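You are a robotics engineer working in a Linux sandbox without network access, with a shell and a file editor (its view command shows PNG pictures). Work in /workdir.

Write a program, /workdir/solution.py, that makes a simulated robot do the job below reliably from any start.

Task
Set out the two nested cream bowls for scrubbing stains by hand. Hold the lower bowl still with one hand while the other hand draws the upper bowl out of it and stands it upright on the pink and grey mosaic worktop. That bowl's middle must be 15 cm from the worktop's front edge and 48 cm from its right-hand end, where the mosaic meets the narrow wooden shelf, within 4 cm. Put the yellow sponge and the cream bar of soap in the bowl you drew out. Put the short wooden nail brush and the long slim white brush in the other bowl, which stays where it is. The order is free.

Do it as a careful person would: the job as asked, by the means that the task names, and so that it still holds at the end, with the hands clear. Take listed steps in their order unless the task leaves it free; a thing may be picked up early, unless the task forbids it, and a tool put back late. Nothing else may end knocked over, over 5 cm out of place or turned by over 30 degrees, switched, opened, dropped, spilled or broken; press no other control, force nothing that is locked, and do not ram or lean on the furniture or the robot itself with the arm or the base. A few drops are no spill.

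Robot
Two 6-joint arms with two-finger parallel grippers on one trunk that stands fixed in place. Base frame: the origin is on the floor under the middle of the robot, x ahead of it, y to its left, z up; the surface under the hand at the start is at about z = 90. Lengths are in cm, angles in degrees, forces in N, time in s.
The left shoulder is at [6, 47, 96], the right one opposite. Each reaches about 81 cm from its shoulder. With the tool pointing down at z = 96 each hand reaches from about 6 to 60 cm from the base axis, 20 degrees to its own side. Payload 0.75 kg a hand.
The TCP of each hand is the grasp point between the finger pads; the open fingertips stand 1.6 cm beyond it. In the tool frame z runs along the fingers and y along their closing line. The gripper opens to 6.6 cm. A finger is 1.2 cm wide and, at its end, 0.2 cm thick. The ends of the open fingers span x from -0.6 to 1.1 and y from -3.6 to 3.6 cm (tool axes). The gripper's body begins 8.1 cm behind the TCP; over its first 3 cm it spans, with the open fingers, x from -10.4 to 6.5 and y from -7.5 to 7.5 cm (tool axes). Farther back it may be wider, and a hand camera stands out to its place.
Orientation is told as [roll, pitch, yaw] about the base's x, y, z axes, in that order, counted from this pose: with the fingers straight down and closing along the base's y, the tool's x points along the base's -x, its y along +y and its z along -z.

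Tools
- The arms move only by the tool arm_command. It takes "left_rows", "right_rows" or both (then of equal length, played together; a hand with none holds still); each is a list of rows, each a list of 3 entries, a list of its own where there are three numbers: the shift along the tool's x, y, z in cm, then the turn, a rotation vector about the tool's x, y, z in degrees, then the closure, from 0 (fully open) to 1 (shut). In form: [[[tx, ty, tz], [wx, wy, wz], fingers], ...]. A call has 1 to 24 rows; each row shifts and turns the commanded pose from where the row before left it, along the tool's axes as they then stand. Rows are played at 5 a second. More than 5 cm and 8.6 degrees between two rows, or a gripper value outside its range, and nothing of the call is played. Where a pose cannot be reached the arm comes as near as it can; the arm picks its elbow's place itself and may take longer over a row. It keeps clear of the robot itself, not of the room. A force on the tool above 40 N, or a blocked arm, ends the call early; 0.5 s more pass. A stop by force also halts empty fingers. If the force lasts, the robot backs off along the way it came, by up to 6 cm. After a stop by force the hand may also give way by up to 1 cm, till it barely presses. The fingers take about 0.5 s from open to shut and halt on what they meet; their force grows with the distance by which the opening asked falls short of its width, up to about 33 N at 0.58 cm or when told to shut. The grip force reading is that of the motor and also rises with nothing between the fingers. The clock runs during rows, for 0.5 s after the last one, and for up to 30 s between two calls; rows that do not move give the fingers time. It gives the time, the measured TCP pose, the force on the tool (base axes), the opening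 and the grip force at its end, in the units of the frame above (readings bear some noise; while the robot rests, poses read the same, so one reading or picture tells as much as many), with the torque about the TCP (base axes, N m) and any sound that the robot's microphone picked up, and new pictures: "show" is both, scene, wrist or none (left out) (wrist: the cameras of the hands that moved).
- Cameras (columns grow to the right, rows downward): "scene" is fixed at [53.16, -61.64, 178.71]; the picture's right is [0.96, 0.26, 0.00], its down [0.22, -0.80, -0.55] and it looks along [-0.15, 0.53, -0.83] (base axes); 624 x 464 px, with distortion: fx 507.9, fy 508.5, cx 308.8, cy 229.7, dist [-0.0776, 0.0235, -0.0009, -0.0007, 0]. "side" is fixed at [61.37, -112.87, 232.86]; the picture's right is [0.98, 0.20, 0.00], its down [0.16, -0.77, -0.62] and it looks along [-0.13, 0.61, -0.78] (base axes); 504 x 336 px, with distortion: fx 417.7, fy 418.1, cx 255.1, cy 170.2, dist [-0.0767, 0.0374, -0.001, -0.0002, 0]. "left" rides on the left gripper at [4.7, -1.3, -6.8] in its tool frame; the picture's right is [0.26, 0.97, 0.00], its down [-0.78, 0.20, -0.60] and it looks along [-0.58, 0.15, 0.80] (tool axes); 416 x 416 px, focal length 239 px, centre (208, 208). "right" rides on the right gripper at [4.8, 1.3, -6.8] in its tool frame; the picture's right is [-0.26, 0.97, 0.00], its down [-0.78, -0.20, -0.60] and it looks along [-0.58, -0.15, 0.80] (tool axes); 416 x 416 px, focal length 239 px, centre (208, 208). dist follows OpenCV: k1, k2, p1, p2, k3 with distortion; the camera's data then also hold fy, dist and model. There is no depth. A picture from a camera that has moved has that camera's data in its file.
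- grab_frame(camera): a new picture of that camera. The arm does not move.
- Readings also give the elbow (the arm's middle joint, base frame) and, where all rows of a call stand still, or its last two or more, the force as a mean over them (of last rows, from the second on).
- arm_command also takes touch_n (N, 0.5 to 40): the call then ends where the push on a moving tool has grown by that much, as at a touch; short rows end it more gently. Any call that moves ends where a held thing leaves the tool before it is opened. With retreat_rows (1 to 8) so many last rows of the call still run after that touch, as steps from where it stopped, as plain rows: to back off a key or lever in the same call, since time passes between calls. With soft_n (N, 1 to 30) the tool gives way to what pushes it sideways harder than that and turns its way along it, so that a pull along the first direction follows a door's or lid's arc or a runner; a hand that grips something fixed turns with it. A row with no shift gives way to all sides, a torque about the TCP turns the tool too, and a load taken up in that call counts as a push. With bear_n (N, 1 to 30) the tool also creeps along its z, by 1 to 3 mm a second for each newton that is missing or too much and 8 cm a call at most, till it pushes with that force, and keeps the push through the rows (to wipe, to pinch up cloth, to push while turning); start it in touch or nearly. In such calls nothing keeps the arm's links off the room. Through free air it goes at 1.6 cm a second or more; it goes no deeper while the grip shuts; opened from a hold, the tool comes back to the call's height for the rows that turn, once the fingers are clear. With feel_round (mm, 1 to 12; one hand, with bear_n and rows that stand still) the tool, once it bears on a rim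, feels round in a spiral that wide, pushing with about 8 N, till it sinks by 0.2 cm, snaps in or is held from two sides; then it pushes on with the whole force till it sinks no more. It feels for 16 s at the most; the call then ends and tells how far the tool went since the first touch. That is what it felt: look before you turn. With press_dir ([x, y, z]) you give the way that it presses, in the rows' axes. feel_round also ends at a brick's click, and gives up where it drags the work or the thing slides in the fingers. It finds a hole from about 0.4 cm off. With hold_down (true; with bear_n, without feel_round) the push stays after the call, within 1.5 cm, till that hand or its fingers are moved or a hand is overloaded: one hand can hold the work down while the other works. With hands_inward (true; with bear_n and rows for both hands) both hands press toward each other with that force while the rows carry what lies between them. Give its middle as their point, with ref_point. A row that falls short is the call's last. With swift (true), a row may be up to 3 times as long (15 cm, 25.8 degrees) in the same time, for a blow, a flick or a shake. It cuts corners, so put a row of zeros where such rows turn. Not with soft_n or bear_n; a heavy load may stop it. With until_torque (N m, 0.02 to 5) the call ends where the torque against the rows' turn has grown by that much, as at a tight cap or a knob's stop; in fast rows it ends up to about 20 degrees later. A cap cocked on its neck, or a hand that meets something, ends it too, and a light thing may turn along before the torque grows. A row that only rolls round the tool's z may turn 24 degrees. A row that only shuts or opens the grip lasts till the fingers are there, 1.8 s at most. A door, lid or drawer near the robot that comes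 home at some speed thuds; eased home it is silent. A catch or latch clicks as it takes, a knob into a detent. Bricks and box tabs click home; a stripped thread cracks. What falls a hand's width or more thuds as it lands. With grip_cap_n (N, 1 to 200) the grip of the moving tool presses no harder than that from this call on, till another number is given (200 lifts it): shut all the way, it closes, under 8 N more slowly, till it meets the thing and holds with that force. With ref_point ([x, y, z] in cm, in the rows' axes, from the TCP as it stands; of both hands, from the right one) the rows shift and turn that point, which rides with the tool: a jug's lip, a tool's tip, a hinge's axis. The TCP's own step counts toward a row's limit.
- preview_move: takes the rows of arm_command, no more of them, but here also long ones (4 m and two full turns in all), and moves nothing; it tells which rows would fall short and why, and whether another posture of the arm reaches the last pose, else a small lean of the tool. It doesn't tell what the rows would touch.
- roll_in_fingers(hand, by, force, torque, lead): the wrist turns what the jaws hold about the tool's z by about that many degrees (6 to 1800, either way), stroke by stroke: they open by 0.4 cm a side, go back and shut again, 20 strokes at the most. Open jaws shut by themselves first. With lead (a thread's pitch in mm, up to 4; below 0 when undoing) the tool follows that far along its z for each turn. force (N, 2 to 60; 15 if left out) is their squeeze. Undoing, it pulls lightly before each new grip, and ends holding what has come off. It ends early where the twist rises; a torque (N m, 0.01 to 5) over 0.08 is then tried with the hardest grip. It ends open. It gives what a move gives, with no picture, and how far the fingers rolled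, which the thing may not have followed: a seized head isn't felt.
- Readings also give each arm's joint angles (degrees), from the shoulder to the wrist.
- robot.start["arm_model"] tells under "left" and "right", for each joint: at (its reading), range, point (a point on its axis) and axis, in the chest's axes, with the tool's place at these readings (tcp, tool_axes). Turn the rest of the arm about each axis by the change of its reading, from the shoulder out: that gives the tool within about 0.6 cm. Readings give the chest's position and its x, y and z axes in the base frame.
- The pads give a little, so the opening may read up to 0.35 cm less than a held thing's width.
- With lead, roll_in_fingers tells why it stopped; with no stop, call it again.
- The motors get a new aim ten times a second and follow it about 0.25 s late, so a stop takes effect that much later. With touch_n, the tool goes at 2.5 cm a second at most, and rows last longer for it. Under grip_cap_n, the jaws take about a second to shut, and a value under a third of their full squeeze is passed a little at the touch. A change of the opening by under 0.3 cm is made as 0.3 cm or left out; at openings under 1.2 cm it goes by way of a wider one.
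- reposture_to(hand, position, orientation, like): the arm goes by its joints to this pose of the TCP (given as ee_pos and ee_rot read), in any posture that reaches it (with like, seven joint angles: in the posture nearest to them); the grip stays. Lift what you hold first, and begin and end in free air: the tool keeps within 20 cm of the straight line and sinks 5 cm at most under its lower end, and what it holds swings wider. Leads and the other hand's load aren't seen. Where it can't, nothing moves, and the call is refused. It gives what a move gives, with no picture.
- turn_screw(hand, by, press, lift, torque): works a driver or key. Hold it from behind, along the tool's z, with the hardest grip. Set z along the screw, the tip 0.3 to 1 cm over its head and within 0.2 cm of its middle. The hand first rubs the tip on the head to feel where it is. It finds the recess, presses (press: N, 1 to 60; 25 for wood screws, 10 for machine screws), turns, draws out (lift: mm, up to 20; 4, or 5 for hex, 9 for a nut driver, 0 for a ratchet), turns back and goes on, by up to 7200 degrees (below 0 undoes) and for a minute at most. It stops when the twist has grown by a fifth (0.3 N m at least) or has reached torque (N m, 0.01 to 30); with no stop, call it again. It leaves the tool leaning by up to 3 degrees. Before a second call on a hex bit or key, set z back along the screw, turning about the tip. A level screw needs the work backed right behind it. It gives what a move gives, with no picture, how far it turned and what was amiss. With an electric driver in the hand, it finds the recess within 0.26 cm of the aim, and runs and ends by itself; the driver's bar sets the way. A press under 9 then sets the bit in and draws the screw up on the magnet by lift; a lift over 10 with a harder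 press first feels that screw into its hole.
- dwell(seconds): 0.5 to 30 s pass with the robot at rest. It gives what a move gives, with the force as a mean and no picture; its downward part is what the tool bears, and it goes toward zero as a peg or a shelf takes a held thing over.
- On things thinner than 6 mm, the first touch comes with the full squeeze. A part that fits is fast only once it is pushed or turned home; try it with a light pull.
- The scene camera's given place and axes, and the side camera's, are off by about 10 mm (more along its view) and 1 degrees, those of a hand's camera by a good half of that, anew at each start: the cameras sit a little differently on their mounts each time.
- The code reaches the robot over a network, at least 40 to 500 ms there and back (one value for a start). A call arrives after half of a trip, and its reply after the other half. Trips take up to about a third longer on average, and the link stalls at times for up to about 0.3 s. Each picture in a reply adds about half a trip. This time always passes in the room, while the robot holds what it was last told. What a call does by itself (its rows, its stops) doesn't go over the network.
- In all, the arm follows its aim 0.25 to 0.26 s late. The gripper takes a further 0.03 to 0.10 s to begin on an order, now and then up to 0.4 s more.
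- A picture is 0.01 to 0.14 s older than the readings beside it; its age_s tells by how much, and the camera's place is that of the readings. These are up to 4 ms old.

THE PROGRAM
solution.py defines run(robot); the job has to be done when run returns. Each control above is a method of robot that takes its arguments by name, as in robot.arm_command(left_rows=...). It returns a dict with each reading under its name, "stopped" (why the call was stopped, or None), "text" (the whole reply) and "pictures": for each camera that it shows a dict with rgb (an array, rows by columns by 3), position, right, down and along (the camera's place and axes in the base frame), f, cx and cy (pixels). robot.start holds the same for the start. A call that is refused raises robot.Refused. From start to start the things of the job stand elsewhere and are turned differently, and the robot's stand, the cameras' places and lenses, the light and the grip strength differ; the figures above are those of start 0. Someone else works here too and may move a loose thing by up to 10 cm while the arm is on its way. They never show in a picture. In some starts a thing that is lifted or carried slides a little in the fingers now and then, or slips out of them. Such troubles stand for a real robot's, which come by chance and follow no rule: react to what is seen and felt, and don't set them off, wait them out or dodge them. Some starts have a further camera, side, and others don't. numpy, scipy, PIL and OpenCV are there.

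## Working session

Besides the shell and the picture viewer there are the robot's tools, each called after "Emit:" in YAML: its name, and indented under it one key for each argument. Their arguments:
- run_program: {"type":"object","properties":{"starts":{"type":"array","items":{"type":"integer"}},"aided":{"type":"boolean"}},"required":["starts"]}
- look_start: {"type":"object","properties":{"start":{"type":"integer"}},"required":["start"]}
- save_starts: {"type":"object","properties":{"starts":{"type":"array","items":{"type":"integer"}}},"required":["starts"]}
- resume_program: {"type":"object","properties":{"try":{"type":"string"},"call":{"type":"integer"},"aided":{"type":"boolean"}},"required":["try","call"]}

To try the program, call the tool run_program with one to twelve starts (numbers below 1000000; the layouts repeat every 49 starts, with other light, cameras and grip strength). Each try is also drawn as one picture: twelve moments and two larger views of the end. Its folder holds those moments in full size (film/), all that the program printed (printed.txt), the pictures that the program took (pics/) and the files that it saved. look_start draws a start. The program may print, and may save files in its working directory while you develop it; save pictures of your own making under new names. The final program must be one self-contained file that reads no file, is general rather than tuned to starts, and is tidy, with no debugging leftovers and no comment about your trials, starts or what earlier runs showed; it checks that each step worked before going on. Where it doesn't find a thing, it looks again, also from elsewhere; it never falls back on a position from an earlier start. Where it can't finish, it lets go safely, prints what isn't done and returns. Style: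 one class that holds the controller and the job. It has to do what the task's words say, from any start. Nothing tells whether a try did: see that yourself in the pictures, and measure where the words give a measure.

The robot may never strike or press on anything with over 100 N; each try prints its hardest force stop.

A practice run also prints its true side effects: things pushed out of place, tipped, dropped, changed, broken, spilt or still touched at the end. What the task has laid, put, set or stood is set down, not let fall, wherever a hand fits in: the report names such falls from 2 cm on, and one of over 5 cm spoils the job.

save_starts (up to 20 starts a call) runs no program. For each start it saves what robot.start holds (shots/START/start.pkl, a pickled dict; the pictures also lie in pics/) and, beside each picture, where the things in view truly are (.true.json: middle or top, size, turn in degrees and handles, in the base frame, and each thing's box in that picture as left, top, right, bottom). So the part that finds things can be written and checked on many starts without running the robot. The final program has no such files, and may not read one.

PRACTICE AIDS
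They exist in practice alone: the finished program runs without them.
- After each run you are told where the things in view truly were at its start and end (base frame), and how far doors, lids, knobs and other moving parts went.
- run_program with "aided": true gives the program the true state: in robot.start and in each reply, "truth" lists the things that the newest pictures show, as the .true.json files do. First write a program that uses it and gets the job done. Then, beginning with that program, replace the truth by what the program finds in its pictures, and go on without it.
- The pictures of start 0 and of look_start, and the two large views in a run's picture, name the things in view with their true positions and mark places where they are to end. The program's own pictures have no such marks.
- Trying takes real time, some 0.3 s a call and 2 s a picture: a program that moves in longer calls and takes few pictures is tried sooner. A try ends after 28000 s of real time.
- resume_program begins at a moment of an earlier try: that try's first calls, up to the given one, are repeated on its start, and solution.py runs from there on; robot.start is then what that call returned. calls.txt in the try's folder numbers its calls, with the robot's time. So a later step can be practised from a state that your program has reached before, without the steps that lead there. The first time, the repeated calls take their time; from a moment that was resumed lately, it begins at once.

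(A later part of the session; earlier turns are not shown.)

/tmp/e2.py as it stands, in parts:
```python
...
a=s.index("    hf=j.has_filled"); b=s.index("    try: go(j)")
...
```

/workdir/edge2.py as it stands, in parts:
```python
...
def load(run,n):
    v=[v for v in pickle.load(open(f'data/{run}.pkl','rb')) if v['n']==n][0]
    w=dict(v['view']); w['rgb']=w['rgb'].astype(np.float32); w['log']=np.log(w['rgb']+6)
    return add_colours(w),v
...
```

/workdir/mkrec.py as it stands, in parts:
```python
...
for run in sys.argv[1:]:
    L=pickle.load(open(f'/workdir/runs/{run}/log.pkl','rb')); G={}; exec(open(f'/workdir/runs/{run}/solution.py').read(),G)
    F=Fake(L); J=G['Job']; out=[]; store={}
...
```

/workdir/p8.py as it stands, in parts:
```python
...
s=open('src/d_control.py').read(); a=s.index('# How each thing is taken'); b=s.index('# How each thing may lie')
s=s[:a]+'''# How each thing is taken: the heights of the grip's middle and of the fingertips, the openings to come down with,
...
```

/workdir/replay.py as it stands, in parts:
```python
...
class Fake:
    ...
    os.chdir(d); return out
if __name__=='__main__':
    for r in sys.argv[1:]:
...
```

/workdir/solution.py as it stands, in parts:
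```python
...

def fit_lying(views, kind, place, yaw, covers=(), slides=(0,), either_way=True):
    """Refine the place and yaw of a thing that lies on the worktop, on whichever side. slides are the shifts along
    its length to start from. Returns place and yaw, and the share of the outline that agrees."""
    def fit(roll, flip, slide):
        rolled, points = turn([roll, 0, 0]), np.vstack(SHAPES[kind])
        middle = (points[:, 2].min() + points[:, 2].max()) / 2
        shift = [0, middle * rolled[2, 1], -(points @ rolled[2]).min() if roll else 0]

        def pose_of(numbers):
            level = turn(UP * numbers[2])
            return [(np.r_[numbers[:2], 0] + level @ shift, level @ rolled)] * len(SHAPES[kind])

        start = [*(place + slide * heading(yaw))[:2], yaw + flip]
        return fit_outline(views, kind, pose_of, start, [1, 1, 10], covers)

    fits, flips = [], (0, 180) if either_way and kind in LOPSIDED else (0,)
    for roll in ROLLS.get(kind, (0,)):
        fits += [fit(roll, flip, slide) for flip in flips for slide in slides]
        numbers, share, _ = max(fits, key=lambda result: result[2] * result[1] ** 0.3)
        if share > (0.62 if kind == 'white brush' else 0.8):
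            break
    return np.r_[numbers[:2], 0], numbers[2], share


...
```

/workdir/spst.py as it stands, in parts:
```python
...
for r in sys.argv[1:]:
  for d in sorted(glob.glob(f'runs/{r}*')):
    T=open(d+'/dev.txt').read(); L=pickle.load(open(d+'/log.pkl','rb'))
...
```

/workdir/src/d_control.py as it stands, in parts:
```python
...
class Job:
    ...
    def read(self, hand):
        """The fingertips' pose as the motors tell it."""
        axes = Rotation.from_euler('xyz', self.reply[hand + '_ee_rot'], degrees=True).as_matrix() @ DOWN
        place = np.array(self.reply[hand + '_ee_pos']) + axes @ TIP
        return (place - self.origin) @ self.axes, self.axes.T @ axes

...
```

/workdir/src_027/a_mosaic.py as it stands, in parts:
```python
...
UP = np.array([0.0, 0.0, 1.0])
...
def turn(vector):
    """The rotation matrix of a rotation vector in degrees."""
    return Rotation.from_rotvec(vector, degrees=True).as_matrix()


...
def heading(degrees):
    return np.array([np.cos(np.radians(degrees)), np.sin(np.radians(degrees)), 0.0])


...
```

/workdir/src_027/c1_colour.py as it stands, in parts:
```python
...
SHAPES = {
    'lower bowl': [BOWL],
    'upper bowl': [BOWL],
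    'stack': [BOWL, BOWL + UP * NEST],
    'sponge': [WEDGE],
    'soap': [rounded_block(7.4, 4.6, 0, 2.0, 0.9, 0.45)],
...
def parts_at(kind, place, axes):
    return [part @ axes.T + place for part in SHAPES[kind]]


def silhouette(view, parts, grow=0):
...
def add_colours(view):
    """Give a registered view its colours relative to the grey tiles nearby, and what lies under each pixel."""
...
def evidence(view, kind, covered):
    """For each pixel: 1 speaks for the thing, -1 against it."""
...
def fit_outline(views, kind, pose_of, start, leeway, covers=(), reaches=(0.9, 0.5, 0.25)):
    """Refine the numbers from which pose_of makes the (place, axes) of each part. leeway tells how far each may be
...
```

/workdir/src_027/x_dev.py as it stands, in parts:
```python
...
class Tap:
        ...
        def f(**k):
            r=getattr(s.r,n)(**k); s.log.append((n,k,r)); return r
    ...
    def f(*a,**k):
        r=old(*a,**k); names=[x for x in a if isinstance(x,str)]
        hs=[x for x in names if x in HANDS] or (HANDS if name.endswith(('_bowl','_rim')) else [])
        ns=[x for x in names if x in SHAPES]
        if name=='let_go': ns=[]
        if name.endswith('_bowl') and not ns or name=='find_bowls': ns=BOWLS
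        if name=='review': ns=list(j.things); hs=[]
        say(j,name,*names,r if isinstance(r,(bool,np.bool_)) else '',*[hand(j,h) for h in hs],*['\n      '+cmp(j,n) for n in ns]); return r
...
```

```bash
cd /workdir && cat > wb4.py <<'E'
import glob,re,sys
for d in sorted(sum([glob.glob(f'runs/{r}_*') for r in sys.argv[1:]],[])):
    L=open(d+'/dev.txt').read().split('\n'); out=[]; sh=None; head=''
    for l in L:
        m=re.match(r' +f white n(\d+) ([\d.]+)',l)
        if m: sh=m.group(2)
        if re.match(r'\d+ \d+s',l): head=l.split()[2]
        m=re.match(r' +white brush true \[(.*?)\] t(\d+) err \[(.*?)\] (-?\d+)',l)
        if m and head in('review','watch') and float(m.group(1).split()[2])<2.5:
            e=[float(x) for x in m.group(3).split()]; a=int(m.group(4))
            out.append('%s%s:%.1f%s'%(head[0] if head=='watch' else '',sh[1:] if sh else '',e[0],'F' if abs(a)>90 else ''))
    print(d[5:].replace('start',''),*out)
E
python wb4.py 022 023 024 025 026 027 028 029 | cut -c1-150
```

```text
022_20 .63:0.1 .62:0.0 .62:0.1 .62:0.1 .61:0.1 .63:0.1 .65:-0.1 w.80:0.0 w.88:-0.1
022_22 .77:-0.0 .71:-0.0 .70:-0.0 .70:0.0 .72:0.0 w.73:-0.0 w.86:-0.3
022_25 .72:0.0 .73:-0.0 .76:-0.0 .73:0.0 .76:-0.0 w.81:-0.1 w.94:-0.1
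022_26 .73:-0.0 .78:0.0 .80:0.0 .76:0.0 .78:0.0 w.72:0.1 w.67:0.0
022_29 .76:-0.1 .83:-0.1 .80:-0.1 .79:-0.1 .78:-0.1 .80:-0.1 w.73:-0.3 w.60:0.2
022_30 .63:0.1 .60:0.1 .64:0.0 .62:0.0 .63:0.0 w.76:0.0 w.85:-0.1
022_31 .75:0.1 .75:0.0 .72:0.0 .72:0.1 .76:0.1 w.86:0.1 w.85:0.0
022_32 .63:0.2 .60:0.5F .62:0.1 .62:0.1 .57:0.1 w.68:0.1 w.66:0.1
022_33 .47:3.4 .63:2.2 .64:2.1 .61:2.1 .64:2.2 .77:0.1 w.72:0.1 w.64:0.1
022_34 .71:-0.2 .63:-0.2 .66:-0.3 .66:-0.2 .66:-0.2 w.61:-0.0 w.55:1.2 .66:-0.2 w.63:-0.0 w.62:-0.7F .66:-0.3 w.64:-0.2 w.67:-0.0
023_0 .78:0.1 .74:0.1 .75:0.1 .76:0.1 .76:0.1 .72:0.1 .70:0.1 .75:0.1 w.85:0.2 w.88:0.1 .77:0.0 w.62:0.2 w.52:0.1
023_14 .60:0.1 .60:0.1 .68:0.1 .65:0.1 .64:0.1 .62:-0.0 .68:0.1 .65:0.1 w.54:-0.2F .67:0.1 w.66:0.1 w.74:0.0 .64:-0.2 w.58:0.2 w.57:0.1
023_19 .69:-0.1 .82:0.5 .80:-0.1 .83:0.6 .81:-0.1 .82:0.6 .81:0.6 .79:0.6 .80:0.6 w.75:0.0 w.86:-0.2 .62:-0.3 w.66:-0.1 w.62:-0.1
023_36 .70:-0.1 .65:-0.3 .64:-0.4 .65:-0.4 .63:-0.4 .66:-0.3 .66:-0.3 .66:-0.3 .63:-0.3 .64:-0.3 .64:-0.4 .65:-0.3 .66:-0.4 w.79:-0.3 w.73:-0.0 .68:0.
023_38 .62:-0.0 .71:-0.0 .66:-0.0 .70:-0.0 .68:-0.0 .68:-0.0 .71:-0.0 .70:-0.0 w.72:0.2 w.70:0.6
023_4 .71:0.0 .61:4.0 .63:0.4 .65:-0.1 .64:3.0 .63:0.4 .64:0.4 .58:3.6 .67:-0.1 .68:-0.0 w.80:0.1 w.77:0.0 .54:0.3 w.60:-0.1 w.54:0.9
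024_1 .66:-0.1 .67:0.2 .65:0.2 .63:0.2 .66:0.2 w.79:-0.1 w.75:-0.1
024_17 .68:0.2 .75:1.5 .77:0.4 .77:0.5 .77:1.6 .74:1.6 w.53:1.1F .78:1.0 w.83:0.8 w.78:0.7
024_19 .65:-0.2 .81:0.6 .80:0.6 .82:-0.1 .81:0.6 w.80:-0.0 w.81:0.0
024_3 .71:0.0 .68:0.1 .68:0.1 .68:0.0 .66:-0.0 w.69:0.1 w.66:0.1
024_35 .68:0.1 .72:0.1 .72:0.1 .72:0.1 .72:0.1 .76:0.1 w.73:-0.2 w.80:-0.1
024_37 .75:0.1 .71:0.1 .77:0.1 .74:0.1 .75:0.1 .73:0.1 w.76:0.1 w.90:0.1
024_39 .71:-0.1 .75:0.9 .73:0.9 .73:0.9 .73:0.5 w.78:0.0 w.78:-0.1
024_5 .74:-0.1 .83:-0.0 .82:-0.0 .78:-0.1 .81:-0.0 w.86:0.0 w.85:-0.0
024_6 .80:0.0 .81:0.1 .79:0.1 .78:0.1 .78:0.1 .77:0.1 w.82:0.1 w.88:-0.1
024_7 .58:1.6 .81:0.1 .79:0.1 .66:2.0 .64:2.0 .76:0.1 w.78:-0.1 w.96:-0.1
025_53 .71:-0.0 .66:-0.1 .70:0.1 .67:-0.0 .65:0.0 w.78:-0.0 w.83:-0.1
025_57 .61:-0.2 .70:-0.0 .69:-0.0 .69:-0.2 .70:-0.2 .63:0.4 w.82:-0.0 w.79:0.3
025_58 .69:-0.3 .67:0.1 .69:-0.5 .65:-0.5 .64:-0.5 w.85:0.1 w.85:0.0
025_59 .75:0.0 .73:0.0 .77:0.0 .75:0.0 .72:0.1 w.76:0.1 w.82:0.1
025_60 .68:0.1 .70:0.1 .68:0.1 .73:0.1 .66:0.1 w.55:0.0 w.92:0.0
025_61 .67:-0.1 .65:-0.0 .67:-0.0 .62:-0.0 .60:0.9 .67:-0.1 .68:-0.0 w.64:0.0 w.62:0.0 .70:-0.0 w.72:0.1 w.87:-0.1
025_62 .65:-0.1 .70:-0.2 .68:-0.1 .72:-0.1 .66:-0.2 w.67:-0.0 w.72:0.3
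025_64 .81:-0.0 .77:0.0 .78:0.0 .79:0.0 .78:0.0 .77:0.0 w.84:0.1 w.89:-0.1
025_65 .75:-0.0 .77:-0.0 .82:0.0 .77:0.0 .82:0.0 w.83:0.0 w.84:-0.0
025_67 .73:-0.1 .77:-0.2 .74:-0.1 .75:-0.1 .77:-0.2 w.81:0.1 w.75:0.1
025_70 .79:-0.1 .79:-0.1 .82:-0.0 .83:-0.0 .82:-0.0 .82:-0.0 w.74:0.1 w.90:0.0
025_72 .65:0.1 .69:-0.0 .69:-0.0 .69:-0.1 .69:-0.0 w.76:0.1 w.74:0.1
026_100 .44:5.7F .77:0.1 .77:0.1 .82:0.1 .77:0.1 w.88:0.0 w.92:-0.0
026_112 .59:0.1 .62:0.1 .63:0.1 .60:0.4 .61:0.4 w.61:0.1 w.59:0.1
026_118 .71:-0.0 .75:-0.0 .74:-0.0 .71:-0.0 .71:-0.0 w.72:-0.1 w.84:-0.1
026_120 .72:-0.0 .77:0.0 .79:-0.0 .79:0.0 .79:-0.0 w.78:-0.2 w.89:-0.2
026_122 .65:-0.0 .64:-0.0 .63:0.0 .59:-0.0 .61:-0.0 w.71:0.1 w.67:0.1
026_124 .68:0.0 .69:0.1 .71:0.1 .66:0.1 .65:0.1 w.68:0.1 w.71:0.0
026_125 .63:0.2 .59:1.4 .63:0.1 .62:0.2 .60:0.1 w.66:-0.1 w.71:0.5
026_126 .65:0.0 .74:0.1 .77:0.1 .74:0.2 .74:0.0 .75:0.6 w.60:0.0 w.62:0.1
026_129 .82:0.1 .82:0.1 .83:0.1 .78:0.1 .81:0.1 w.83:0.1 w.82:0.0
026_134 .69:0.0 .68:-0.4 .63:0.5 .63:-0.2 .71:-0.2 w.68:-0.0 w.48:-0.5
026_136 .66:-0.0 .70:-0.0 .71:-0.0 .70:-0.0 .70:-0.0 .69:-0.0 w.69:0.1 w.82:0.1
026_98 .76:0.1 .79:0.1 .76:0.1 .72:0.1 .79:0.1 .78:0.1 w.85:0.0 w.89:0.1
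027_102 .62:0.1 .74:-0.1 .73:-0.0 .74:-0.0 .74:-0.1 .72:-0.1 .73:-0.0 .73:-0.1 .73:-0.1 .75:-0.1 w.72:-0.0 w.76:0.6
027_103 .72:0.1 .75:0.7 .74:0.8 .71:0.8 .74:0.2 w.89:0.1 w.83:-0.3
027_112 .59:0.1 .63:0.1 .62:0.1 .61:0.2 .64:0.1 .64:0.1 .63:0.1 .58:0.1 w.57:0.2 w.56:-0.6
027_120 .72:-0.0 .78:0.0 .76:-0.0 .77:0.0 .80:0.0 .79:-0.0 .76:-0.0 .81:-0.0 .79:-0.0 .72:-0.0 .78:-0.0 .79:-0.0 w.83:-0.0 w.83:0.0
027_125 .60:0.2 .60:0.1 .56:1.4 .59:0.2 .61:0.0 w.63:-0.4 w.72:0.2
027_127 .74:0.9 .76:-0.1 .72:-0.1 .74:-0.2 .76:0.8 .76:0.3 w.79:0.2 w.84:0.1
027_68 .72:0.6 .74:0.6 .75:-0.1 .73:0.5 .74:0.4 w.78:-0.0 w.73:0.0
027_76 .58:0.3 .58:0.1 .59:-0.1 .59:-0.0 .65:-0.2 w.63:0.4 w.67:1.1
028_102 .67:-0.1 .68:-0.1 .72:-0.1 .74:-0.1 .76:-0.1 .76:-0.1 .75:-0.0 .74:-0.1 w.68:-0.0 w.67:-0.1
028_109 .69:0.1 .71:0.1 .71:0.1 .72:0.1 .71:0.1 w.61:0.0 w.76:-0.4
028_111 .77:-0.2 .83:-0.0 .82:-0.1 .81:-0.0 .78:-0.0 .78:-0.0 w.82:-0.1 w.81:0.5
028_120 .73:-0.0 .78:-0.0 .78:-0.0 .79:-0.0 .78:-0.0 .78:-0.0 w.77:-0.2 w.92:-0.3
028_133 .61:0.1 .64:0.0 .68:0.1 .69:0.0 .66:0.1 .63:0.1 .65:0.1 w.71:-0.0 w.73:0.2
028_54 .72:0.1 .75:-0.1 .74:-0.1 .73:-0.1 .74:-0.1 w.78:0.0 w.88:0.0
028_63 .61:0.1 .62:0.1 .60:0.1 .58:0.1 .57:0.2 w.59:0.2 w.61:0.1
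028_68 .73:0.6 .74:0.5 .74:0.5 .74:0.6 .74:-0.1 .74:-0.1 .74:0.5 .72:-0.1 w.60:-0.4 w.79:0.0
028_74 .70:-0.0 .64:-0.0 .66:-0.1 .62:-0.1 .66:-0.0 w.71:0.1 w.76:0.0
028_81 .68:0.2 .71:0.2 .72:0.2 .74:0.2 .72:0.2 .74:0.1 w.72:0.1 w.74:0.1
029_102 .66:-0.1 .73:-0.1 .70:-0.0 .75:-0.0 .69:-0.0 w.62:-0.2 w.57:-0.2
029_120 .73:-0.0 .77:-0.0 .76:0.0 .78:-0.0 .78:-0.0 w.77:-0.1 w.89:-0.2
029_133 .60:0.1 .64:-0.7 .64:0.1 .59:0.1 .61:0.2 .54:5.1F w.48:4.7F w.58:4.8F
029_53 .69:-0.1 .66:-0.1 .66:0.0 .65:-0.1 .68:-0.0 w.77:-0.0 w.79:-0.1
029_71 .78:0.0 .73:0.0 .75:0.0 .69:-0.0 .68:-0.0 w.80:0.0 w.78:-0.2
029_84 .68:0.1 .76:0.1 .74:0.1 .70:0.1 .77:0.1 w.77:0.1 w.86:0.0
```

```bash
cd /workdir && cat > mkwb.py <<'E'
"""mkwb.py RUN...: views of the white brush at each watch, with those of the review before -> data/wb_RUN.pkl"""
import pickle,sys,io,contextlib,os,glob,numpy as np
from replay import Fake
from multiprocessing import Pool
def one(run):
    if os.path.exists(f'/workdir/data/wb_{run}.pkl'): return
    L=pickle.load(open(f'/workdir/runs/{run}/log.pkl','rb')); G={}; exec(open(f'/workdir/runs/{run}/solution.py').read(),G)
    F=Fake(L); J=G['Job']; out=[]; last=[None]
    slim=lambda v:{k:(v[k].astype(np.uint8) if k=='rgb' else v[k]) for k in('rgb','p','R','f','c','dist','hidden')}
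    rec,wat=J.recognise,J.watch
    def recognise(s,name,views,*a,**k):
        if name=='white brush': last[0]=[slim(v) for v in views]
        return rec(s,name,views,*a,**k)
    def watch(s,name,views,*a,**k):
        if name=='white brush': out.append(dict(views=[slim(v) for v in views],before=last[0],things=dict(s.things),holder=dict(s.holder),T=dict(G['truth'](s)),n=F.i,run=run,first=k.get('either_way',a[0] if a else None)))
        return wat(s,name,views,*a,**k)
    J.recognise,J.watch=recognise,watch; os.chdir('/tmp')
    try:
        with contextlib.redirect_stdout(io.StringIO()): G['run'](F)
    except Exception as e: print(run,repr(e))
    pickle.dump(out,open(f'/workdir/data/wb_{run}.pkl','wb')); print(run,len(out),F.i,len(L),flush=True)
if __name__=='__main__':
    Pool(2,maxtasksperchild=1).map(one,[os.path.basename(d) for r in sys.argv[1:] for d in sorted(glob.glob(f'runs/{r}*'))],1)
E
df -h /workdir | tail -1; export OMP_NUM_THREADS=1; (python mkwb.py 029 028 027_start76 027_start112 027_start127 027_start103 026 025 024 023 022 > /tmp/mkwb.txt 2>&1 &) ; sleep 560; cat /tmp/mkwb.txt
```

```text
/dev/vda        252G   11G   71G  14% /
029_start102 2 216 217
029_start120 2 227 228
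029_start53 2 211 212
029_start133 2 229 230
029_start71 2 276 277
029_start84 2 207 208
028_start109 2 203 204
028_start102 2 338 339
028_start111 2 230 231
028_start120 2 252 253
028_start54 2 212 213
028_start133 2 322 323
028_start63 2 208 209
028_start68 2 261 262
028_start74 2 203 204
028_start81 2 235 236
027_start76 2 216 217
027_start112 2 282 283
027_start127 2 228 229
027_start103 2 218 219
026_start100 2 221 222
026_start112 2 212 213
026_start118 2 219 220
```

```bash
cd /workdir && cat > wb5.py <<'E'
"""wb5.py: candidates for the white brush at the first watch -> data/wb5.pkl"""
import pickle,sys,glob,numpy as np,cv2,time,os
from multiprocessing import Pool
np.set_printoptions(precision=2,suppress=True,linewidth=220)
for f in('a_mosaic','b_fingers','c1_colour'): exec(open(f'src/{f}.py').read())
K='white brush'
def full(v):
    w=dict(v); w['rgb']=v['rgb'].astype(np.float32); w['log']=np.log(w['rgb']+6); return add_colours(w)
def cands(views,place,yaw,cov):
    out=[]
    for flip in (0,180):
        for slide in np.arange(-6,6.1,1.5):
            pose_of=lambda n:[(np.r_[n[:2],0],turn(UP*n[2]))]*len(SHAPES[K])
            n,sh,ag=fit_outline(views,K,pose_of,[*(place+slide*heading(yaw))[:2],yaw+flip],[1,1,10],cov)
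            out.append((n,sh,ag))
    return out
def one(f):
    R=[]
    for c in pickle.load(open(f,'rb')):
        t,y,tilt=c['T'][K]
        if not c['first'] or tilt>10 or not c['views']: continue
        cov=[p for k,pose in c['things'].items() if k!=K for p in parts_at(k,*pose)]
        close=[full(v) for v in c['views']]; before=[full(v) for v in c['before']]
        votes=[evidence(v,K,silhouette(v,cov,2)) for v in close+before]
        res={}
        for tag,V in (('close',close),('all',close+before),('before',before)):
            t0=time.time(); C=cands(V,t+np.random.default_rng(0).normal(size=3)*.3,y,cov); res[tag]=[]
            for n,sh,ag in C:
                e=(np.r_[n[:2],0]-t)@turn(UP*y); parts=parts_at(K,np.r_[n[:2],0],turn(UP*n[2]))
                reg=[(vo[m].sum(),m.sum()) for v,vo in zip(close+before,votes) for m in [silhouette(v,parts)]]
                res[tag].append((e[0],e[1],(n[2]-y+180)%360-180,sh,ag,np.array(reg)))
            res[tag+'_t']=time.time()-t0
        R.append((c['run'],c['n'],res))
    return R
if __name__=='__main__':
    R=[x for r in Pool(2).map(one,sorted(glob.glob('data/wb_0*.pkl')),1) for x in r]; pickle.dump(R,open('data/wb5.pkl','wb'))
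E
sleep 570; wc -l /tmp/mkwb.txt
```

```text
53 /tmp/mkwb.txt
```

```bash
sleep 575; wc -l /tmp/mkwb.txt; pgrep -f mkwb | wc -l
```

```text
70 /tmp/mkwb.txt
0
```

```bash
cd /workdir && export OMP_NUM_THREADS=1; time timeout 570 python wb5.py; cat > wb6.py <<'E'
import pickle,numpy as np
R=pickle.load(open('data/wb5.pkl','rb')); print(len(R),'times',[np.mean([r[2][t+'_t'] for r in R]).round(1) for t in('close','all','before')])
def ev(tag,f,label):
    M=[]
    for run,n,res in R:
        good=[f(c) for c in res[tag] if abs(c[0])<1.3 and abs(c[2])<20]; bad=[f(c) for c in res[tag] if abs(c[0])>2 or abs(c[2])>90]
        M.append((max(good)/max(bad) if good else 0,run))
    M.sort(); print(tag,label,'median %.2f'%np.median([m for m,_ in M]),' '.join('%.2f:%s'%(m,r.replace('start','')) for m,r in M[:7]))
for tag in('close','all','before'):
    ev(tag,lambda c:c[4]*c[3]**.3,'ag*sh^.3'); ev(tag,lambda c:c[4]*c[3],'ag*sh'); ev(tag,lambda c:c[3],'sh'); ev(tag,lambda c:c[4],'ag')
    sl={'close':slice(0,1),'all':slice(None),'before':slice(1,None)}[tag]
    reg=lambda c:c[5][sl,0].sum()/max(c[5][sl,1].sum(),1)
    ev(tag,lambda c:1+reg(c),'1+reg'); ev(tag,lambda c:c[4]*c[3]**.3*(1+reg(c)),'ag*sh^.3*(1+reg)'); ev(tag,lambda c:c[4]*c[3]**.3*(1+reg(c))**2,'ag*sh^.3*(1+reg)^2')
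E
python wb6.py
```

```text
63 times [np.float64(0.7), np.float64(1.9), np.float64(1.5)]
close ag*sh^.3 median 1.29 0.86:023_14 0.93:024_39 0.98:026_100 0.98:028_63 1.03:024_37 1.04:027_103 1.05:024_7
close ag*sh median 1.43 0.91:028_109 0.95:023_14 0.95:024_39 0.95:025_60 1.12:025_61 1.12:027_103 1.13:028_68
close sh median 1.11 0.80:028_109 0.81:025_60 0.89:024_17 0.91:026_118 0.92:025_61 0.94:024_35 0.94:025_72
close ag median 1.23 0.82:023_14 0.88:026_100 0.92:028_63 0.92:024_39 0.93:024_7 0.98:027_103 0.98:024_37
close 1+reg median 1.00 0.93:027_103 0.93:028_74 0.94:024_5 0.94:026_136 0.95:028_54 0.95:026_100 0.97:024_17
close ag*sh^.3*(1+reg) median 1.34 0.96:023_14 1.00:024_39 1.08:027_103 1.09:024_37 1.11:028_63 1.13:025_60 1.13:025_70
close ag*sh^.3*(1+reg)^2 median 1.38 1.07:024_39 1.08:023_14 1.13:027_103 1.14:023_38 1.14:024_37 1.16:025_60 1.16:025_61
all ag*sh^.3 median 1.43 1.11:026_112 1.12:028_63 1.13:029_133 1.14:027_112 1.17:023_14 1.23:024_7 1.24:024_35
all ag*sh median 1.72 1.18:026_112 1.18:028_63 1.24:027_112 1.30:023_14 1.38:029_133 1.40:024_17 1.42:024_35
all sh median 1.32 1.07:024_17 1.08:028_63 1.10:026_112 1.11:024_5 1.13:026_122 1.14:027_112 1.15:024_17
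all ag median 1.31 1.03:029_133 1.08:026_112 1.09:027_112 1.10:028_63 1.12:023_14 1.14:024_7 1.16:025_67
all 1+reg median 1.06 0.99:026_100 1.00:028_74 1.01:024_17 1.01:024_37 1.01:025_57 1.02:026_118 1.02:027_103
all ag*sh^.3*(1+reg) median 1.54 1.14:027_112 1.14:026_112 1.22:023_14 1.26:028_63 1.30:023_38 1.30:024_35 1.34:024_17
all ag*sh^.3*(1+reg)^2 median 1.68 1.15:027_112 1.18:026_112 1.27:023_14 1.34:023_38 1.36:027_103 1.37:024_35 1.39:024_5
before ag*sh^.3 median 1.37 0.99:029_133 0.99:028_133 1.00:027_112 1.04:026_112 1.06:028_63 1.09:023_4 1.09:028_54
before ag*sh median 1.62 1.01:029_133 1.03:027_112 1.07:026_112 1.07:028_133 1.12:028_63 1.14:025_60 1.17:023_4
before sh median 1.27 1.04:029_133 1.04:027_112 1.05:025_60 1.05:026_112 1.07:028_133 1.08:028_63 1.09:026_125
before ag median 1.26 0.91:028_133 0.95:029_133 0.99:027_112 1.02:026_112 1.04:026_125 1.04:028_63 1.04:023_4
before 1+reg median 1.06 1.02:026_100 1.02:026_125 1.03:023_36 1.03:027_112 1.03:025_53 1.03:029_53 1.03:026_134
before ag*sh^.3*(1+reg) median 1.51 1.03:027_112 1.04:029_133 1.07:028_133 1.07:026_112 1.10:028_63 1.21:025_60 1.23:026_125
before ag*sh^.3*(1+reg)^2 median 1.67 1.07:027_112 1.10:029_133 1.11:026_112 1.12:028_133 1.15:028_63 1.27:026_125 1.29:026_134
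real	2m22.645s
user	4m39.127s
sys	0m0.633s
```

```bash
cd /workdir && cat > wb7.py <<'E'
import pickle,numpy as np
np.set_printoptions(precision=2,suppress=True,linewidth=220)
R=pickle.load(open('data/wb5.pkl','rb'))
for k in(.3,.7,1):
  for tag in('before','all'):
    E=np.array([max(res[tag],key=lambda c:c[4]*c[3]**k)[:4] for _,_,res in R])
    print(k,tag,'along',np.percentile(abs(E[:,0]),[50,80,90,97,100]),'across',np.percentile(abs(E[:,1]),[50,90,100]),'share',np.percentile(E[:,3],[0,10,50]))
import subprocess,re
T=subprocess.run('python wb4.py 022 023 024 025 026 027 028 029',shell=True,capture_output=True,text=True).stdout
W=np.array([[float(a),float(b)] for a,b in re.findall(r'w\.\d+:(-?[\d.]+) w\.\d+:(-?[\d.]+)(?!\S)',T)])
print('watches',np.percentile(abs(W),[50,80,90,97,100],axis=0).T)
E
python wb7.py
```

```text
0.3 before along [0.08 0.16 0.52 1.11 5.86] across [0.2  0.35 0.59] share [0.49 0.62 0.72]
0.3 all along [0.04 0.12 0.18 1.06 1.47] across [0.2  0.29 0.35] share [0.53 0.62 0.71]
0.7 before along [0.09 0.15 0.33 0.65 1.31] across [0.22 0.37 0.44] share [0.58 0.64 0.72]
0.7 all along [0.04 0.12 0.18 1.06 1.47] across [0.2  0.29 0.35] share [0.53 0.62 0.71]
1 before along [0.09 0.15 0.3  0.65 1.31] across [0.22 0.37 0.44] share [0.58 0.64 0.72]
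1 all along [0.04 0.12 0.18 1.06 1.47] across [0.2  0.29 0.35] share [0.53 0.62 0.71]
watches [[0.1  0.2  0.2  0.4  0.8 ]
 [0.1  0.3  0.51 0.86 1.2 ]]
```

```bash
cd /workdir && ls && wc -l src/*.py && cat mk.sh && cat src/c1_colour.py
```

```text
arr1.py
arr2.py
arr3.py
base_exp.py
bundle.py
clean_026.py
crops.py
data
det1.py
dl.py
dv.sh
ed.py
edge1.py
edge2.py
ev1.py
ev2.py
ev3.py
feat1.py
fing.pkl
fing.py
fing2.py
fing3.py
fing4.py
fing5.py
fing6.py
fl1.py
fr4.py
fr5.py
fric.py
fric2.py
fric3.py
geo.py
gr1.py
grid.py
kin.pkl
kin1.py
kin2.py
lattice.py
lp.py
map.pkl
mk.sh
mkmap.py
mkrec.py
mkshots.py
mkwb.py
mnt1.py
mont.py
mv1.py
occ1.py
offl.py
p1.py
p2.py
p3.py
p4.py
p5.py
p6.py
p7.py
p8.py
p9.py
pert.py
pics
plan1.py
plan2.py
plan3.py
plan4.py
plan5.py
plan6.py
prof.py
reg1.py
reg2.py
reg3.py
reg4.py
replay.py
rp.py
rp2.py
runs
shape1.py
shots
show1.py
solution.py
sp1.py
sp2.py
sp3.py
spst.py
src
src_021
src_024
src_027
start0
stat1.py
summ.py
summ2.py
summ3.py
t1.py
t2.py
t3.py
til.py
til2.py
tipst.py
tr1.py
tr2.py
unused.py
v
wb1.py
wb2.py
wb3.py
wb4.py
wb5.py
wb6.py
wb7.py
   326 src/a_mosaic.py
    68 src/b_fingers.py
   309 src/c1_colour.py
    72 src/c2_room.py
   137 src/d2_see.py
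   338 src/d_control.py
   135 src/e_plan.py
   206 src/f_draw.py
   165 src/g_job.py
     9 src/x_after.py
    71 src/x_dev.py
    23 src/x_drop.py
    11 src/x_edge.py
    29 src/x_exp1.py
    42 src/x_exp2.py
    52 src/x_exp3.py
    26 src/x_exp4.py
    53 src/x_exp5.py
    34 src/x_exp6.py
    22 src/x_exp7.py
    15 src/x_exp8.py
  2143 total
cd /workdir/src; cat a_mosaic.py b_fingers.py c1_colour.py c2_room.py d_control.py d2_see.py e_plan.py f_draw.py $(ls g_job.py 2>/dev/null) "$@" > ../solution.py


# ---------------------------------------------------------------- the things' shapes

def rounded_block(length, width, low, high, corner, chamfer):
    """The corner points of a block along x."""
    angles = np.radians((np.arange(4)[:, None] * 90 + [0, 30, 60, 90]).ravel())
    middles = np.repeat([[1, 1], [-1, 1], [-1, -1], [1, -1]], 4, 0) * [length / 2 - corner, width / 2 - corner]
    ring = np.column_stack([np.cos(angles), np.sin(angles)])
    return np.vstack([np.column_stack([middles + ring * (corner - inset), np.full(16, z)]) for z, inset in
                      ((low, chamfer), (low + chamfer, 0), (high - chamfer, 0), (high, chamfer))])


def circle(radius, z, count=48):
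    angles = np.linspace(0, 2 * np.pi, count, endpoint=False)
    return np.column_stack([radius * np.cos(angles), radius * np.sin(angles), np.full(count, z)])


RIM_RADIUS, RIM_HEIGHT, WALL, NEST = 7.45, 6.8, 0.35, 2.5
# A bowl's outside as radius and height.
PROFILE = np.array([[3.3, 0], [3.66, 0.5], [4.16, 1], [4.84, 1.5], [5.37, 2], [5.87, 2.5], [6.24, 3], [6.54, 3.5],
                    [6.79, 4], [6.98, 4.5], [7.16, 5], [7.3, 5.5], [7.4, 6.1], [RIM_RADIUS, RIM_HEIGHT - 0.05]])
BOWL = np.vstack([circle(*ring) for ring in PROFILE])
# The middle line of the white brush's handle; its head lies toward x.
HANDLE = np.array([[-7.8, -0.1, 0.6], [-5.3, -0.2, 1.0], [-3, -0.33, 1.65], [-1, -0.36, 1.76], [1, -0.29, 1.65],
                   [4, -0.05, 1.4]])
HANDLE_RINGS = HANDLE[:, None] + circle(1, 0, 12)[:, [2, 0, 1]] * [0, 0.62, 0.52]
# The sponge is thicker toward x.
WEDGE = rounded_block(9.2, 5.95, 0, 2.8, 0.3, 0.2)
WEDGE[:, 2] *= 1 + 0.074 * WEDGE[:, 0]

BOWLS = ('lower bowl', 'upper bowl')
ROUND = (*BOWLS, 'stack')
LOPSIDED = ('sponge', 'white brush')
# The turns about its length with which a thing may lie after a fall.
ROLLS = {'sponge': (0, 90), 'nail brush': (0, 180, 90), 'white brush': (0, 90, -90, 180)}
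# The mix of yellowness, redness and brightness by which each thing stands out in a bowl, and by how much at least.
SIGNS = {'sponge': ((1, 0, 0), 0.4), 'soap': ((0, 0, 1), 0.6), 'nail brush': ((0, 2, 0), 0.13),
         'white brush': ((-2, 0, 0), 0.18)}
# Each thing as it lies on the worktop: the convex parts that show its colour.
SHAPES = {
    'lower bowl': [BOWL],
    'upper bowl': [BOWL],
    'stack': [BOWL, BOWL + UP * NEST],
    'sponge': [WEDGE],
    'soap': [rounded_block(7.4, 4.6, 0, 2.0, 0.9, 0.45)],
    'nail brush': [rounded_block(9.5, 3.6, 1.4, 3.4, 1.0, 0.35)],
    'white brush': [rounded_block(3.8, 1.3, 0.1, 2.0, 0.1, 0.05) + [5.9, 0, 0]]
                   + [HANDLE_RINGS[k:k + 2].reshape(-1, 3) for k in range(len(HANDLE) - 1)],
}


def parts_at(kind, place, axes):
    return [part @ axes.T + place for part in SHAPES[kind]]


def silhouette(view, parts, grow=0):
    mask = np.zeros(view['rgb'].shape[:2], np.uint8)
    for part in parts:
        part = part[(part - view['p']) @ view['R'][:, 2] > 0.5]
        if len(part) > 2:
            cv2.fillConvexPoly(mask, cv2.convexHull((8 * project(view, part)).astype(np.int32)), 1, shift=3)
    return cv2.dilate(mask, np.ones((2 * grow + 1, 2 * grow + 1), np.uint8)) > 0


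def outline(view, parts):
    """Points on the silhouette of convex parts: their places, their outward directions in the picture, their parts."""
    hulls, points, normals, owners = [], [], [], []
    for owner, part in enumerate(parts):
        part = part[(part - view['p']) @ view['R'][:, 2] > 0.5]
        pixels = project(view, part).astype(np.float32)
        order = cv2.convexHull(pixels, returnPoints=False)[:, 0] if len(part) > 2 else []
        hulls.append(pixels[order])
        for a, b in zip(order, np.roll(order, -1)):
            length = min(np.linalg.norm(pixels[b] - pixels[a]) / 3, np.linalg.norm(part[b] - part[a]) / 0.25)
            count = int(length + 0.7)
            for share in (np.arange(count) + 0.5) / max(count, 1):
                points.append(part[a] + share * (part[b] - part[a]))
                normals.append(unit((pixels[b] - pixels[a])[::-1] * [1, -1]))
                owners.append(owner)
    points, normals, owners = np.reshape(points, (-1, 3)), np.reshape(normals, (-1, 2)), np.array(owners, int)
    pixels = project(view, points)
    keep = in_picture(view, pixels, 4)
    for other, hull in enumerate(hulls):
        for k in np.flatnonzero(keep & (owners != other) & (len(hull) > 2)):
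            keep[k] = cv2.pointPolygonTest(hull, (pixels[k] + normals[k]).tolist(), False) < 0
    return points[keep], normals[keep], owners[keep]


# ---------------------------------------------------------------- finding the things

def chroma(log):
    """Yellowness, redness and brightness of logarithmic colours."""
    red, green, blue = np.moveaxis(log, -1, 0)
    return np.stack([(red + green) / 2 - blue, red - green, green], -1)


def add_colours(view):
    """Give a registered view its colours relative to the grey tiles nearby, and what lies under each pixel."""
    height, width = view['hidden'].shape
    ground = on_plane(view, rays(view, np.mgrid[:height, :width].reshape(2, -1).T[:, ::-1])).reshape(height, width, 3)
    colour = chroma(blur(view['log'], 0.7))
    row, column = tile_counts(ground)
    inset = 0.5 - np.maximum(abs(row % 1 - 0.5), abs(column % 1 - 0.5))
    mosaic = on_mosaic(ground, -0.2) & (np.linalg.norm(ground - view['p'], axis=-1) < 4.5 * view['p'][2])
    chosen = np.flatnonzero(mosaic & ~view['hidden'] & (inset > 0.22))
    chosen = chosen[np.linspace(0, len(chosen) - 1, 900).astype(int)]
    points, tiles = ground.reshape(-1, 3)[chosen], colour.reshape(-1, 3)[chosen]
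    pink = on_pink(points)
    plain = tiles[:, 2] > np.percentile(tiles[:, 2], 85) - 1.3
    plain &= tiles[:, 0] < np.percentile(tiles[plain, 0], 15) + 0.13
    to_pink = np.array([0.04, 0.19, -0.45])
    if min((plain & pink).sum(), (plain & ~pink).sum()) > 30:
        to_pink = np.median(tiles[plain & pink], 0) - np.median(tiles[plain & ~pink], 0)
    grey = tiles - pink[:, None] * to_pink
    usual = np.median(grey[plain], 0)
    trust = plain / (1 + np.sum(((grey - usual) / [0.07, 0.07, 0.5]) ** 2, 1)) ** 2
    coarse = np.clip(ground[6::12, 6::12, None, :2], 0, [DEPTH, FRONT_WIDTH])
    weight = trust * np.exp(-np.sum((coarse - points[:, :2]) ** 2, -1) / 80)
    field = (weight @ grey + usual) / (weight.sum(-1, keepdims=True) + 1)
    colour = colour - cv2.resize(field.astype(np.float32), (width, height))
    view.update(colour=colour, mosaic=mosaic, grout=inset < 0.13, pink=on_pink(ground, 0.13), to_pink=to_pink,
                hidden=view['hidden'] | (cv2.dilate((colour[..., 2] < -1.05).astype(np.uint8), np.ones((3, 3))) > 0))
    return view


def ramp(value, low, high):
    return np.clip((value - low) / (high - low), 0, 1)


def creaminess(view, kind):
    """How yellowish each pixel is. Cream things turn white where they are overexposed."""
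    cream = view['colour'] @ [1, -0.3, 0]
    if kind in ROUND or kind == 'soap':
        cream += 0.3 * ramp(blur(view['rgb'][..., 1], 0.7), 140, 250) * ramp(view['colour'][..., 2], 0, 0.45)
    return cream


def likeness(view, kind):
    """How much each pixel has the thing's colour, from 0 to 1."""
    _, red, bright = np.moveaxis(view['colour'], -1, 0)
    cream = creaminess(view, kind)
    if kind == 'sponge':
        return ramp(cream, 0.45, 0.75)
    if kind == 'nail brush':
        return ramp(cream, 0.1, 0.36) * ramp(red, 0.09, 0.15) * ramp(cream, 0.75, 0.6)
    if kind == 'white brush':
        pale = bright - 1.5 * red + 2 * np.clip(cream, -0.05, 0.05)
        over_pink = ramp(pale / (1.5 * view['to_pink'][1] - view['to_pink'][2]), -0.65, -0.25)
        return np.where(view['pink'], over_pink, 0.15 + 0.85 * ramp(pale, -0.05, 0.45)) * ramp(cream, 0.2, 0.13)
    return ramp(cream, 0.03, 0.17) * ramp(cream, 0.45, 0.35) * ramp(red, 0.19, 0.13)


def evidence(view, kind, covered):
    """For each pixel: 1 speaks for the thing, -1 against it."""
    votes = 2 * likeness(view, kind).astype(np.float32) - 1
    if kind == 'nail brush':
        bristles = int(1.5 * view['f'][0] / view['p'][2]) * 2 + 1
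        votes = cv2.morphologyEx(votes, cv2.MORPH_CLOSE, cv2.getStructuringElement(cv2.MORPH_ELLIPSE, (bristles,) * 2))
    votes = np.where(view['mosaic'], votes, np.minimum(votes, 0) * (kind != 'white brush'))
    if kind == 'white brush':
        votes = np.where(view['grout'], 0.5 * votes, votes)
    if kind in BOWLS:
        covered = covered | (likeness(view, 'sponge') + likeness(view, 'nail brush') > 0.5)
    return np.where(view['hidden'] | covered, 0, votes).astype(np.float32)


def probes(kind):
    """Points inside a thing, and points around it."""
    if kind == 'white brush':
        x = np.linspace(-7.3, 7.3, 19)
        line = np.column_stack([x, np.interp(x, *HANDLE.T[:2]), np.interp(x, *HANDLE.T[::2]).round(0).clip(0.8, 1.6)])
        return line, np.vstack([line[::2] + [0, 1.7, 0], line[::2] - [0, 1.7, 0], line[[0, -1]] * [1.25, 1, 1]])
    if kind in ROUND:
        brim = RIM_HEIGHT + NEST * (kind == 'stack') - 0.3
        inside = np.vstack([circle(6.8, brim, 16), circle(3.5, brim, 8), circle(5.8, 3, 8), circle(3.2, 0.8, 6)])
        return inside, circle(9.2, brim, 16)
    low, high = SHAPES[kind][0].min(0), SHAPES[kind][0].max(0)
    box = np.stack(np.meshgrid(np.linspace(-1, 1, 5), [-1, 0, 1], [0]), -1).reshape(-1, 3)
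    rim = box[abs(box).max(1) == 1]
    return box * (high - 0.6) + UP * (low + high) / 2, rim * (high + 1.5) + UP * (low + high) / 2


def search(views, kind, covers, near=None):
    """The best place and yaw for a thing on the worktop, with a score of 1 for a clear view of it.
    covers holds the parts of other things; near limits the search to the surroundings of a place."""
    scale, pad = 2.5, 25
    low, high = np.array([0.0, 0.0]), np.array([REACHED_DEPTH, FRONT_WIDTH + 1])
    if near is not None:
        low, high = near[:2] - 11, near[:2] + 11
    grid = ground_grid(*np.transpose([low - pad / scale, high + pad / scale]), scale)
    inside, around = probes(kind)
    layers = {z: np.zeros(grid.shape[:2], np.float32) for z in inside[:, 2]}
    seen = np.zeros(grid.shape[:2], np.float32)
    for view in views:
        votes = evidence(view, kind, silhouette(view, covers, 2))
        for z in layers:
            points = grid + UP * z
            pixels = project(view, points)
            visible = in_picture(view, pixels) & ((points - view['p']) @ view['R'][:, 2] > 1)
            layers[z] += blur(sample(votes, pixels) * visible, 0.5)
            seen += blur(1.0 * (sample(abs(votes), pixels) * visible > 0), 3) / len(layers)
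    rows, columns = np.array(grid.shape[:2]) - 2 * pad

    def mean_at(points, axes):
        shifts = (points @ axes.T * scale).round().astype(int) + pad
        return sum(layers[z][i:i + rows, j:j + columns] for (i, j, _), z in zip(shifts, points[:, 2])) / len(points)

    best = (-1.0, None, 0.0)
    for yaw in [0] if kind in ROUND else range(0, 360, 4) if kind == 'white brush' else range(0, 180, 6):
        axes = turn(UP * yaw)
        within, without = mean_at(inside, axes), mean_at(around, axes)
        score = (within + np.minimum(within, -without)) / 2
        score = score / np.sqrt(np.maximum(seen[pad:pad + rows, pad:pad + columns], 1))
        i, j = np.unravel_index(score.argmax(), score.shape)
        if score[i, j] > best[0]:
            best = float(score[i, j]), grid[i + pad, j + pad], yaw
    return best


def edges(view, kind, parts, covered, reach):
    """Where the picture shows the parts' outline, at most reach cm from where it is expected.
    Returns the outline's points, directions and parts, the pixels seen, and how many points were in view."""
    points, normals, owners = outline(view, parts)
    pixels = project(view, points)
    gain = view['f'][0] / np.median((np.vstack(parts) - view['p']) @ view['R'][:, 2]).clip(5)
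    half = int(2 * max(reach * gain, 1.5)) + 3
    strip = pixels[:, None] + np.arange(-half, half + 1)[:, None] * 0.5 * normals[:, None]
    blocked = view['hidden'] | covered
    if kind == 'white brush':
        profile = np.stack([sample(view['colour'][..., k], strip) for k in range(3)], -1) @ [2, -1.5, 1]
        step, least = abs(profile[:, :-6] - profile[:, 6:]), 0.07
        grout = sample((view['grout'] & view['mosaic']).astype(np.float32), strip) > 0.5
        step *= np.where(grout[:, 6:] | grout[:, 3:-3], 0.25, 1)
    else:
        profile = sample(creaminess(view, kind), strip)
        step, least = profile[:, :-6] - profile[:, 6:], {'sponge': 0.25, 'nail brush': 0.12}.get(kind, 0.05)
    clear = sample(blocked.astype(np.float32), strip).max(1, initial=0) == 0
    offset, strength = peak_offset(step)
    good = clear & (strength > least) & (abs(offset) < half - 3.5)
    return points[good], normals[good], owners[good], (pixels + normals * offset[:, None] * 0.5)[good], clear.sum()


def fit_outline(views, kind, pose_of, start, leeway, covers=(), reaches=(0.9, 0.5, 0.25)):
    """Refine the numbers from which pose_of makes the (place, axes) of each part. leeway tells how far each may be
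    off. Returns them, the share of the outline in view that agrees, and how many of its points do."""
    numbers, leeway = np.array(start, float), np.array(leeway, float)
    covered = [silhouette(view, covers, 2) for view in views]
    for reach in reaches:
        poses = pose_of(numbers)
        parts = [part @ axes.T + place for part, (place, axes) in zip(SHAPES[kind], poses)]
        found = [edges(view, kind, parts, mask, reach) for view, mask in zip(views, covered)]
        own = []
        for points, _, owners, _, _ in found:
            places, axes = (np.array(column)[owners] for column in zip(*poses))
            own.append(np.einsum('nij,ni->nj', axes, points - places))

        def misfit(trial):
            places, axes = (np.array(column) for column in zip(*pose_of(trial)))
            gaps = []
            for view, local, (_, normals, owners, seen, _) in zip(views, own, found):
                points = np.einsum('nij,nj->ni', axes[owners], local) + places[owners]
                gain = view['f'][0] / np.linalg.norm(points - view['p'], axis=1)
                gaps.append(np.sum((project(view, points) - seen) * normals, 1) / np.hypot(0.6, 0.07 * gain))
            gaps, scale = np.concatenate(gaps), max(1, 3 * reach)
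            return np.r_[np.sign(gaps) * scale * np.sqrt(np.log1p((gaps / scale) ** 2)), (trial - start) / leeway]

        fit = least_squares(misfit, numbers, x_scale=leeway, max_nfev=15)
        numbers = fit.x
    agreeing = np.sum(abs(fit.fun[:-len(numbers)]) < 1.1)
    return numbers, agreeing / max(sum(f[-1] for f in found), 12), agreeing


def fit_lying(views, kind, place, yaw, covers=(), slides=(0,), either_way=True):
    """Refine the place and yaw of a thing that lies on the worktop, on whichever side. slides are the shifts along
    its length to start from. Returns place and yaw, and the share of the outline that agrees."""
    def fit(roll, flip, slide):
        rolled, points = turn([roll, 0, 0]), np.vstack(SHAPES[kind])
        middle = (points[:, 2].min() + points[:, 2].max()) / 2
        shift = [0, middle * rolled[2, 1], -(points @ rolled[2]).min() if roll else 0]

        def pose_of(numbers):
            level = turn(UP * numbers[2])
            return [(np.r_[numbers[:2], 0] + level @ shift, level @ rolled)] * len(SHAPES[kind])

        start = [*(place + slide * heading(yaw))[:2], yaw + flip]
        return fit_outline(views, kind, pose_of, start, [1, 1, 10], covers)

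    fits, flips = [], (0, 180) if either_way and kind in LOPSIDED else (0,)
    for roll in ROLLS.get(kind, (0,)):
        fits += [fit(roll, flip, slide) for flip in flips for slide in slides]
        numbers, share, _ = max(fits, key=lambda result: result[2] * result[1] ** 0.3)
        if share > (0.62 if kind == 'white brush' else 0.8):
            break
    return np.r_[numbers[:2], 0], numbers[2], share


def shows_in_bowl(view, kind, pose, bowl):
    """Whether a thing, at about this pose, stands out against the inside of the bowl at that place."""
    mix, least = SIGNS[kind]
    signal = view['colour'] @ np.float32(mix)
    opening = silhouette(view, [circle(RIM_RADIUS - 0.6, RIM_HEIGHT) + bowl])
    for shift in box_points(*[np.arange(-1.5, 1.6, 0.5)] * 2, [0]):
        parts = parts_at(kind, pose[0] + shift, pose[1])
        own = silhouette(view, parts) & opening
        around = silhouette(view, parts, 8) & opening & ~own
        if min(own.sum(), around.sum()) > 150 and np.median(signal[own]) - np.median(signal[around]) > least:
            return True
    return False
```

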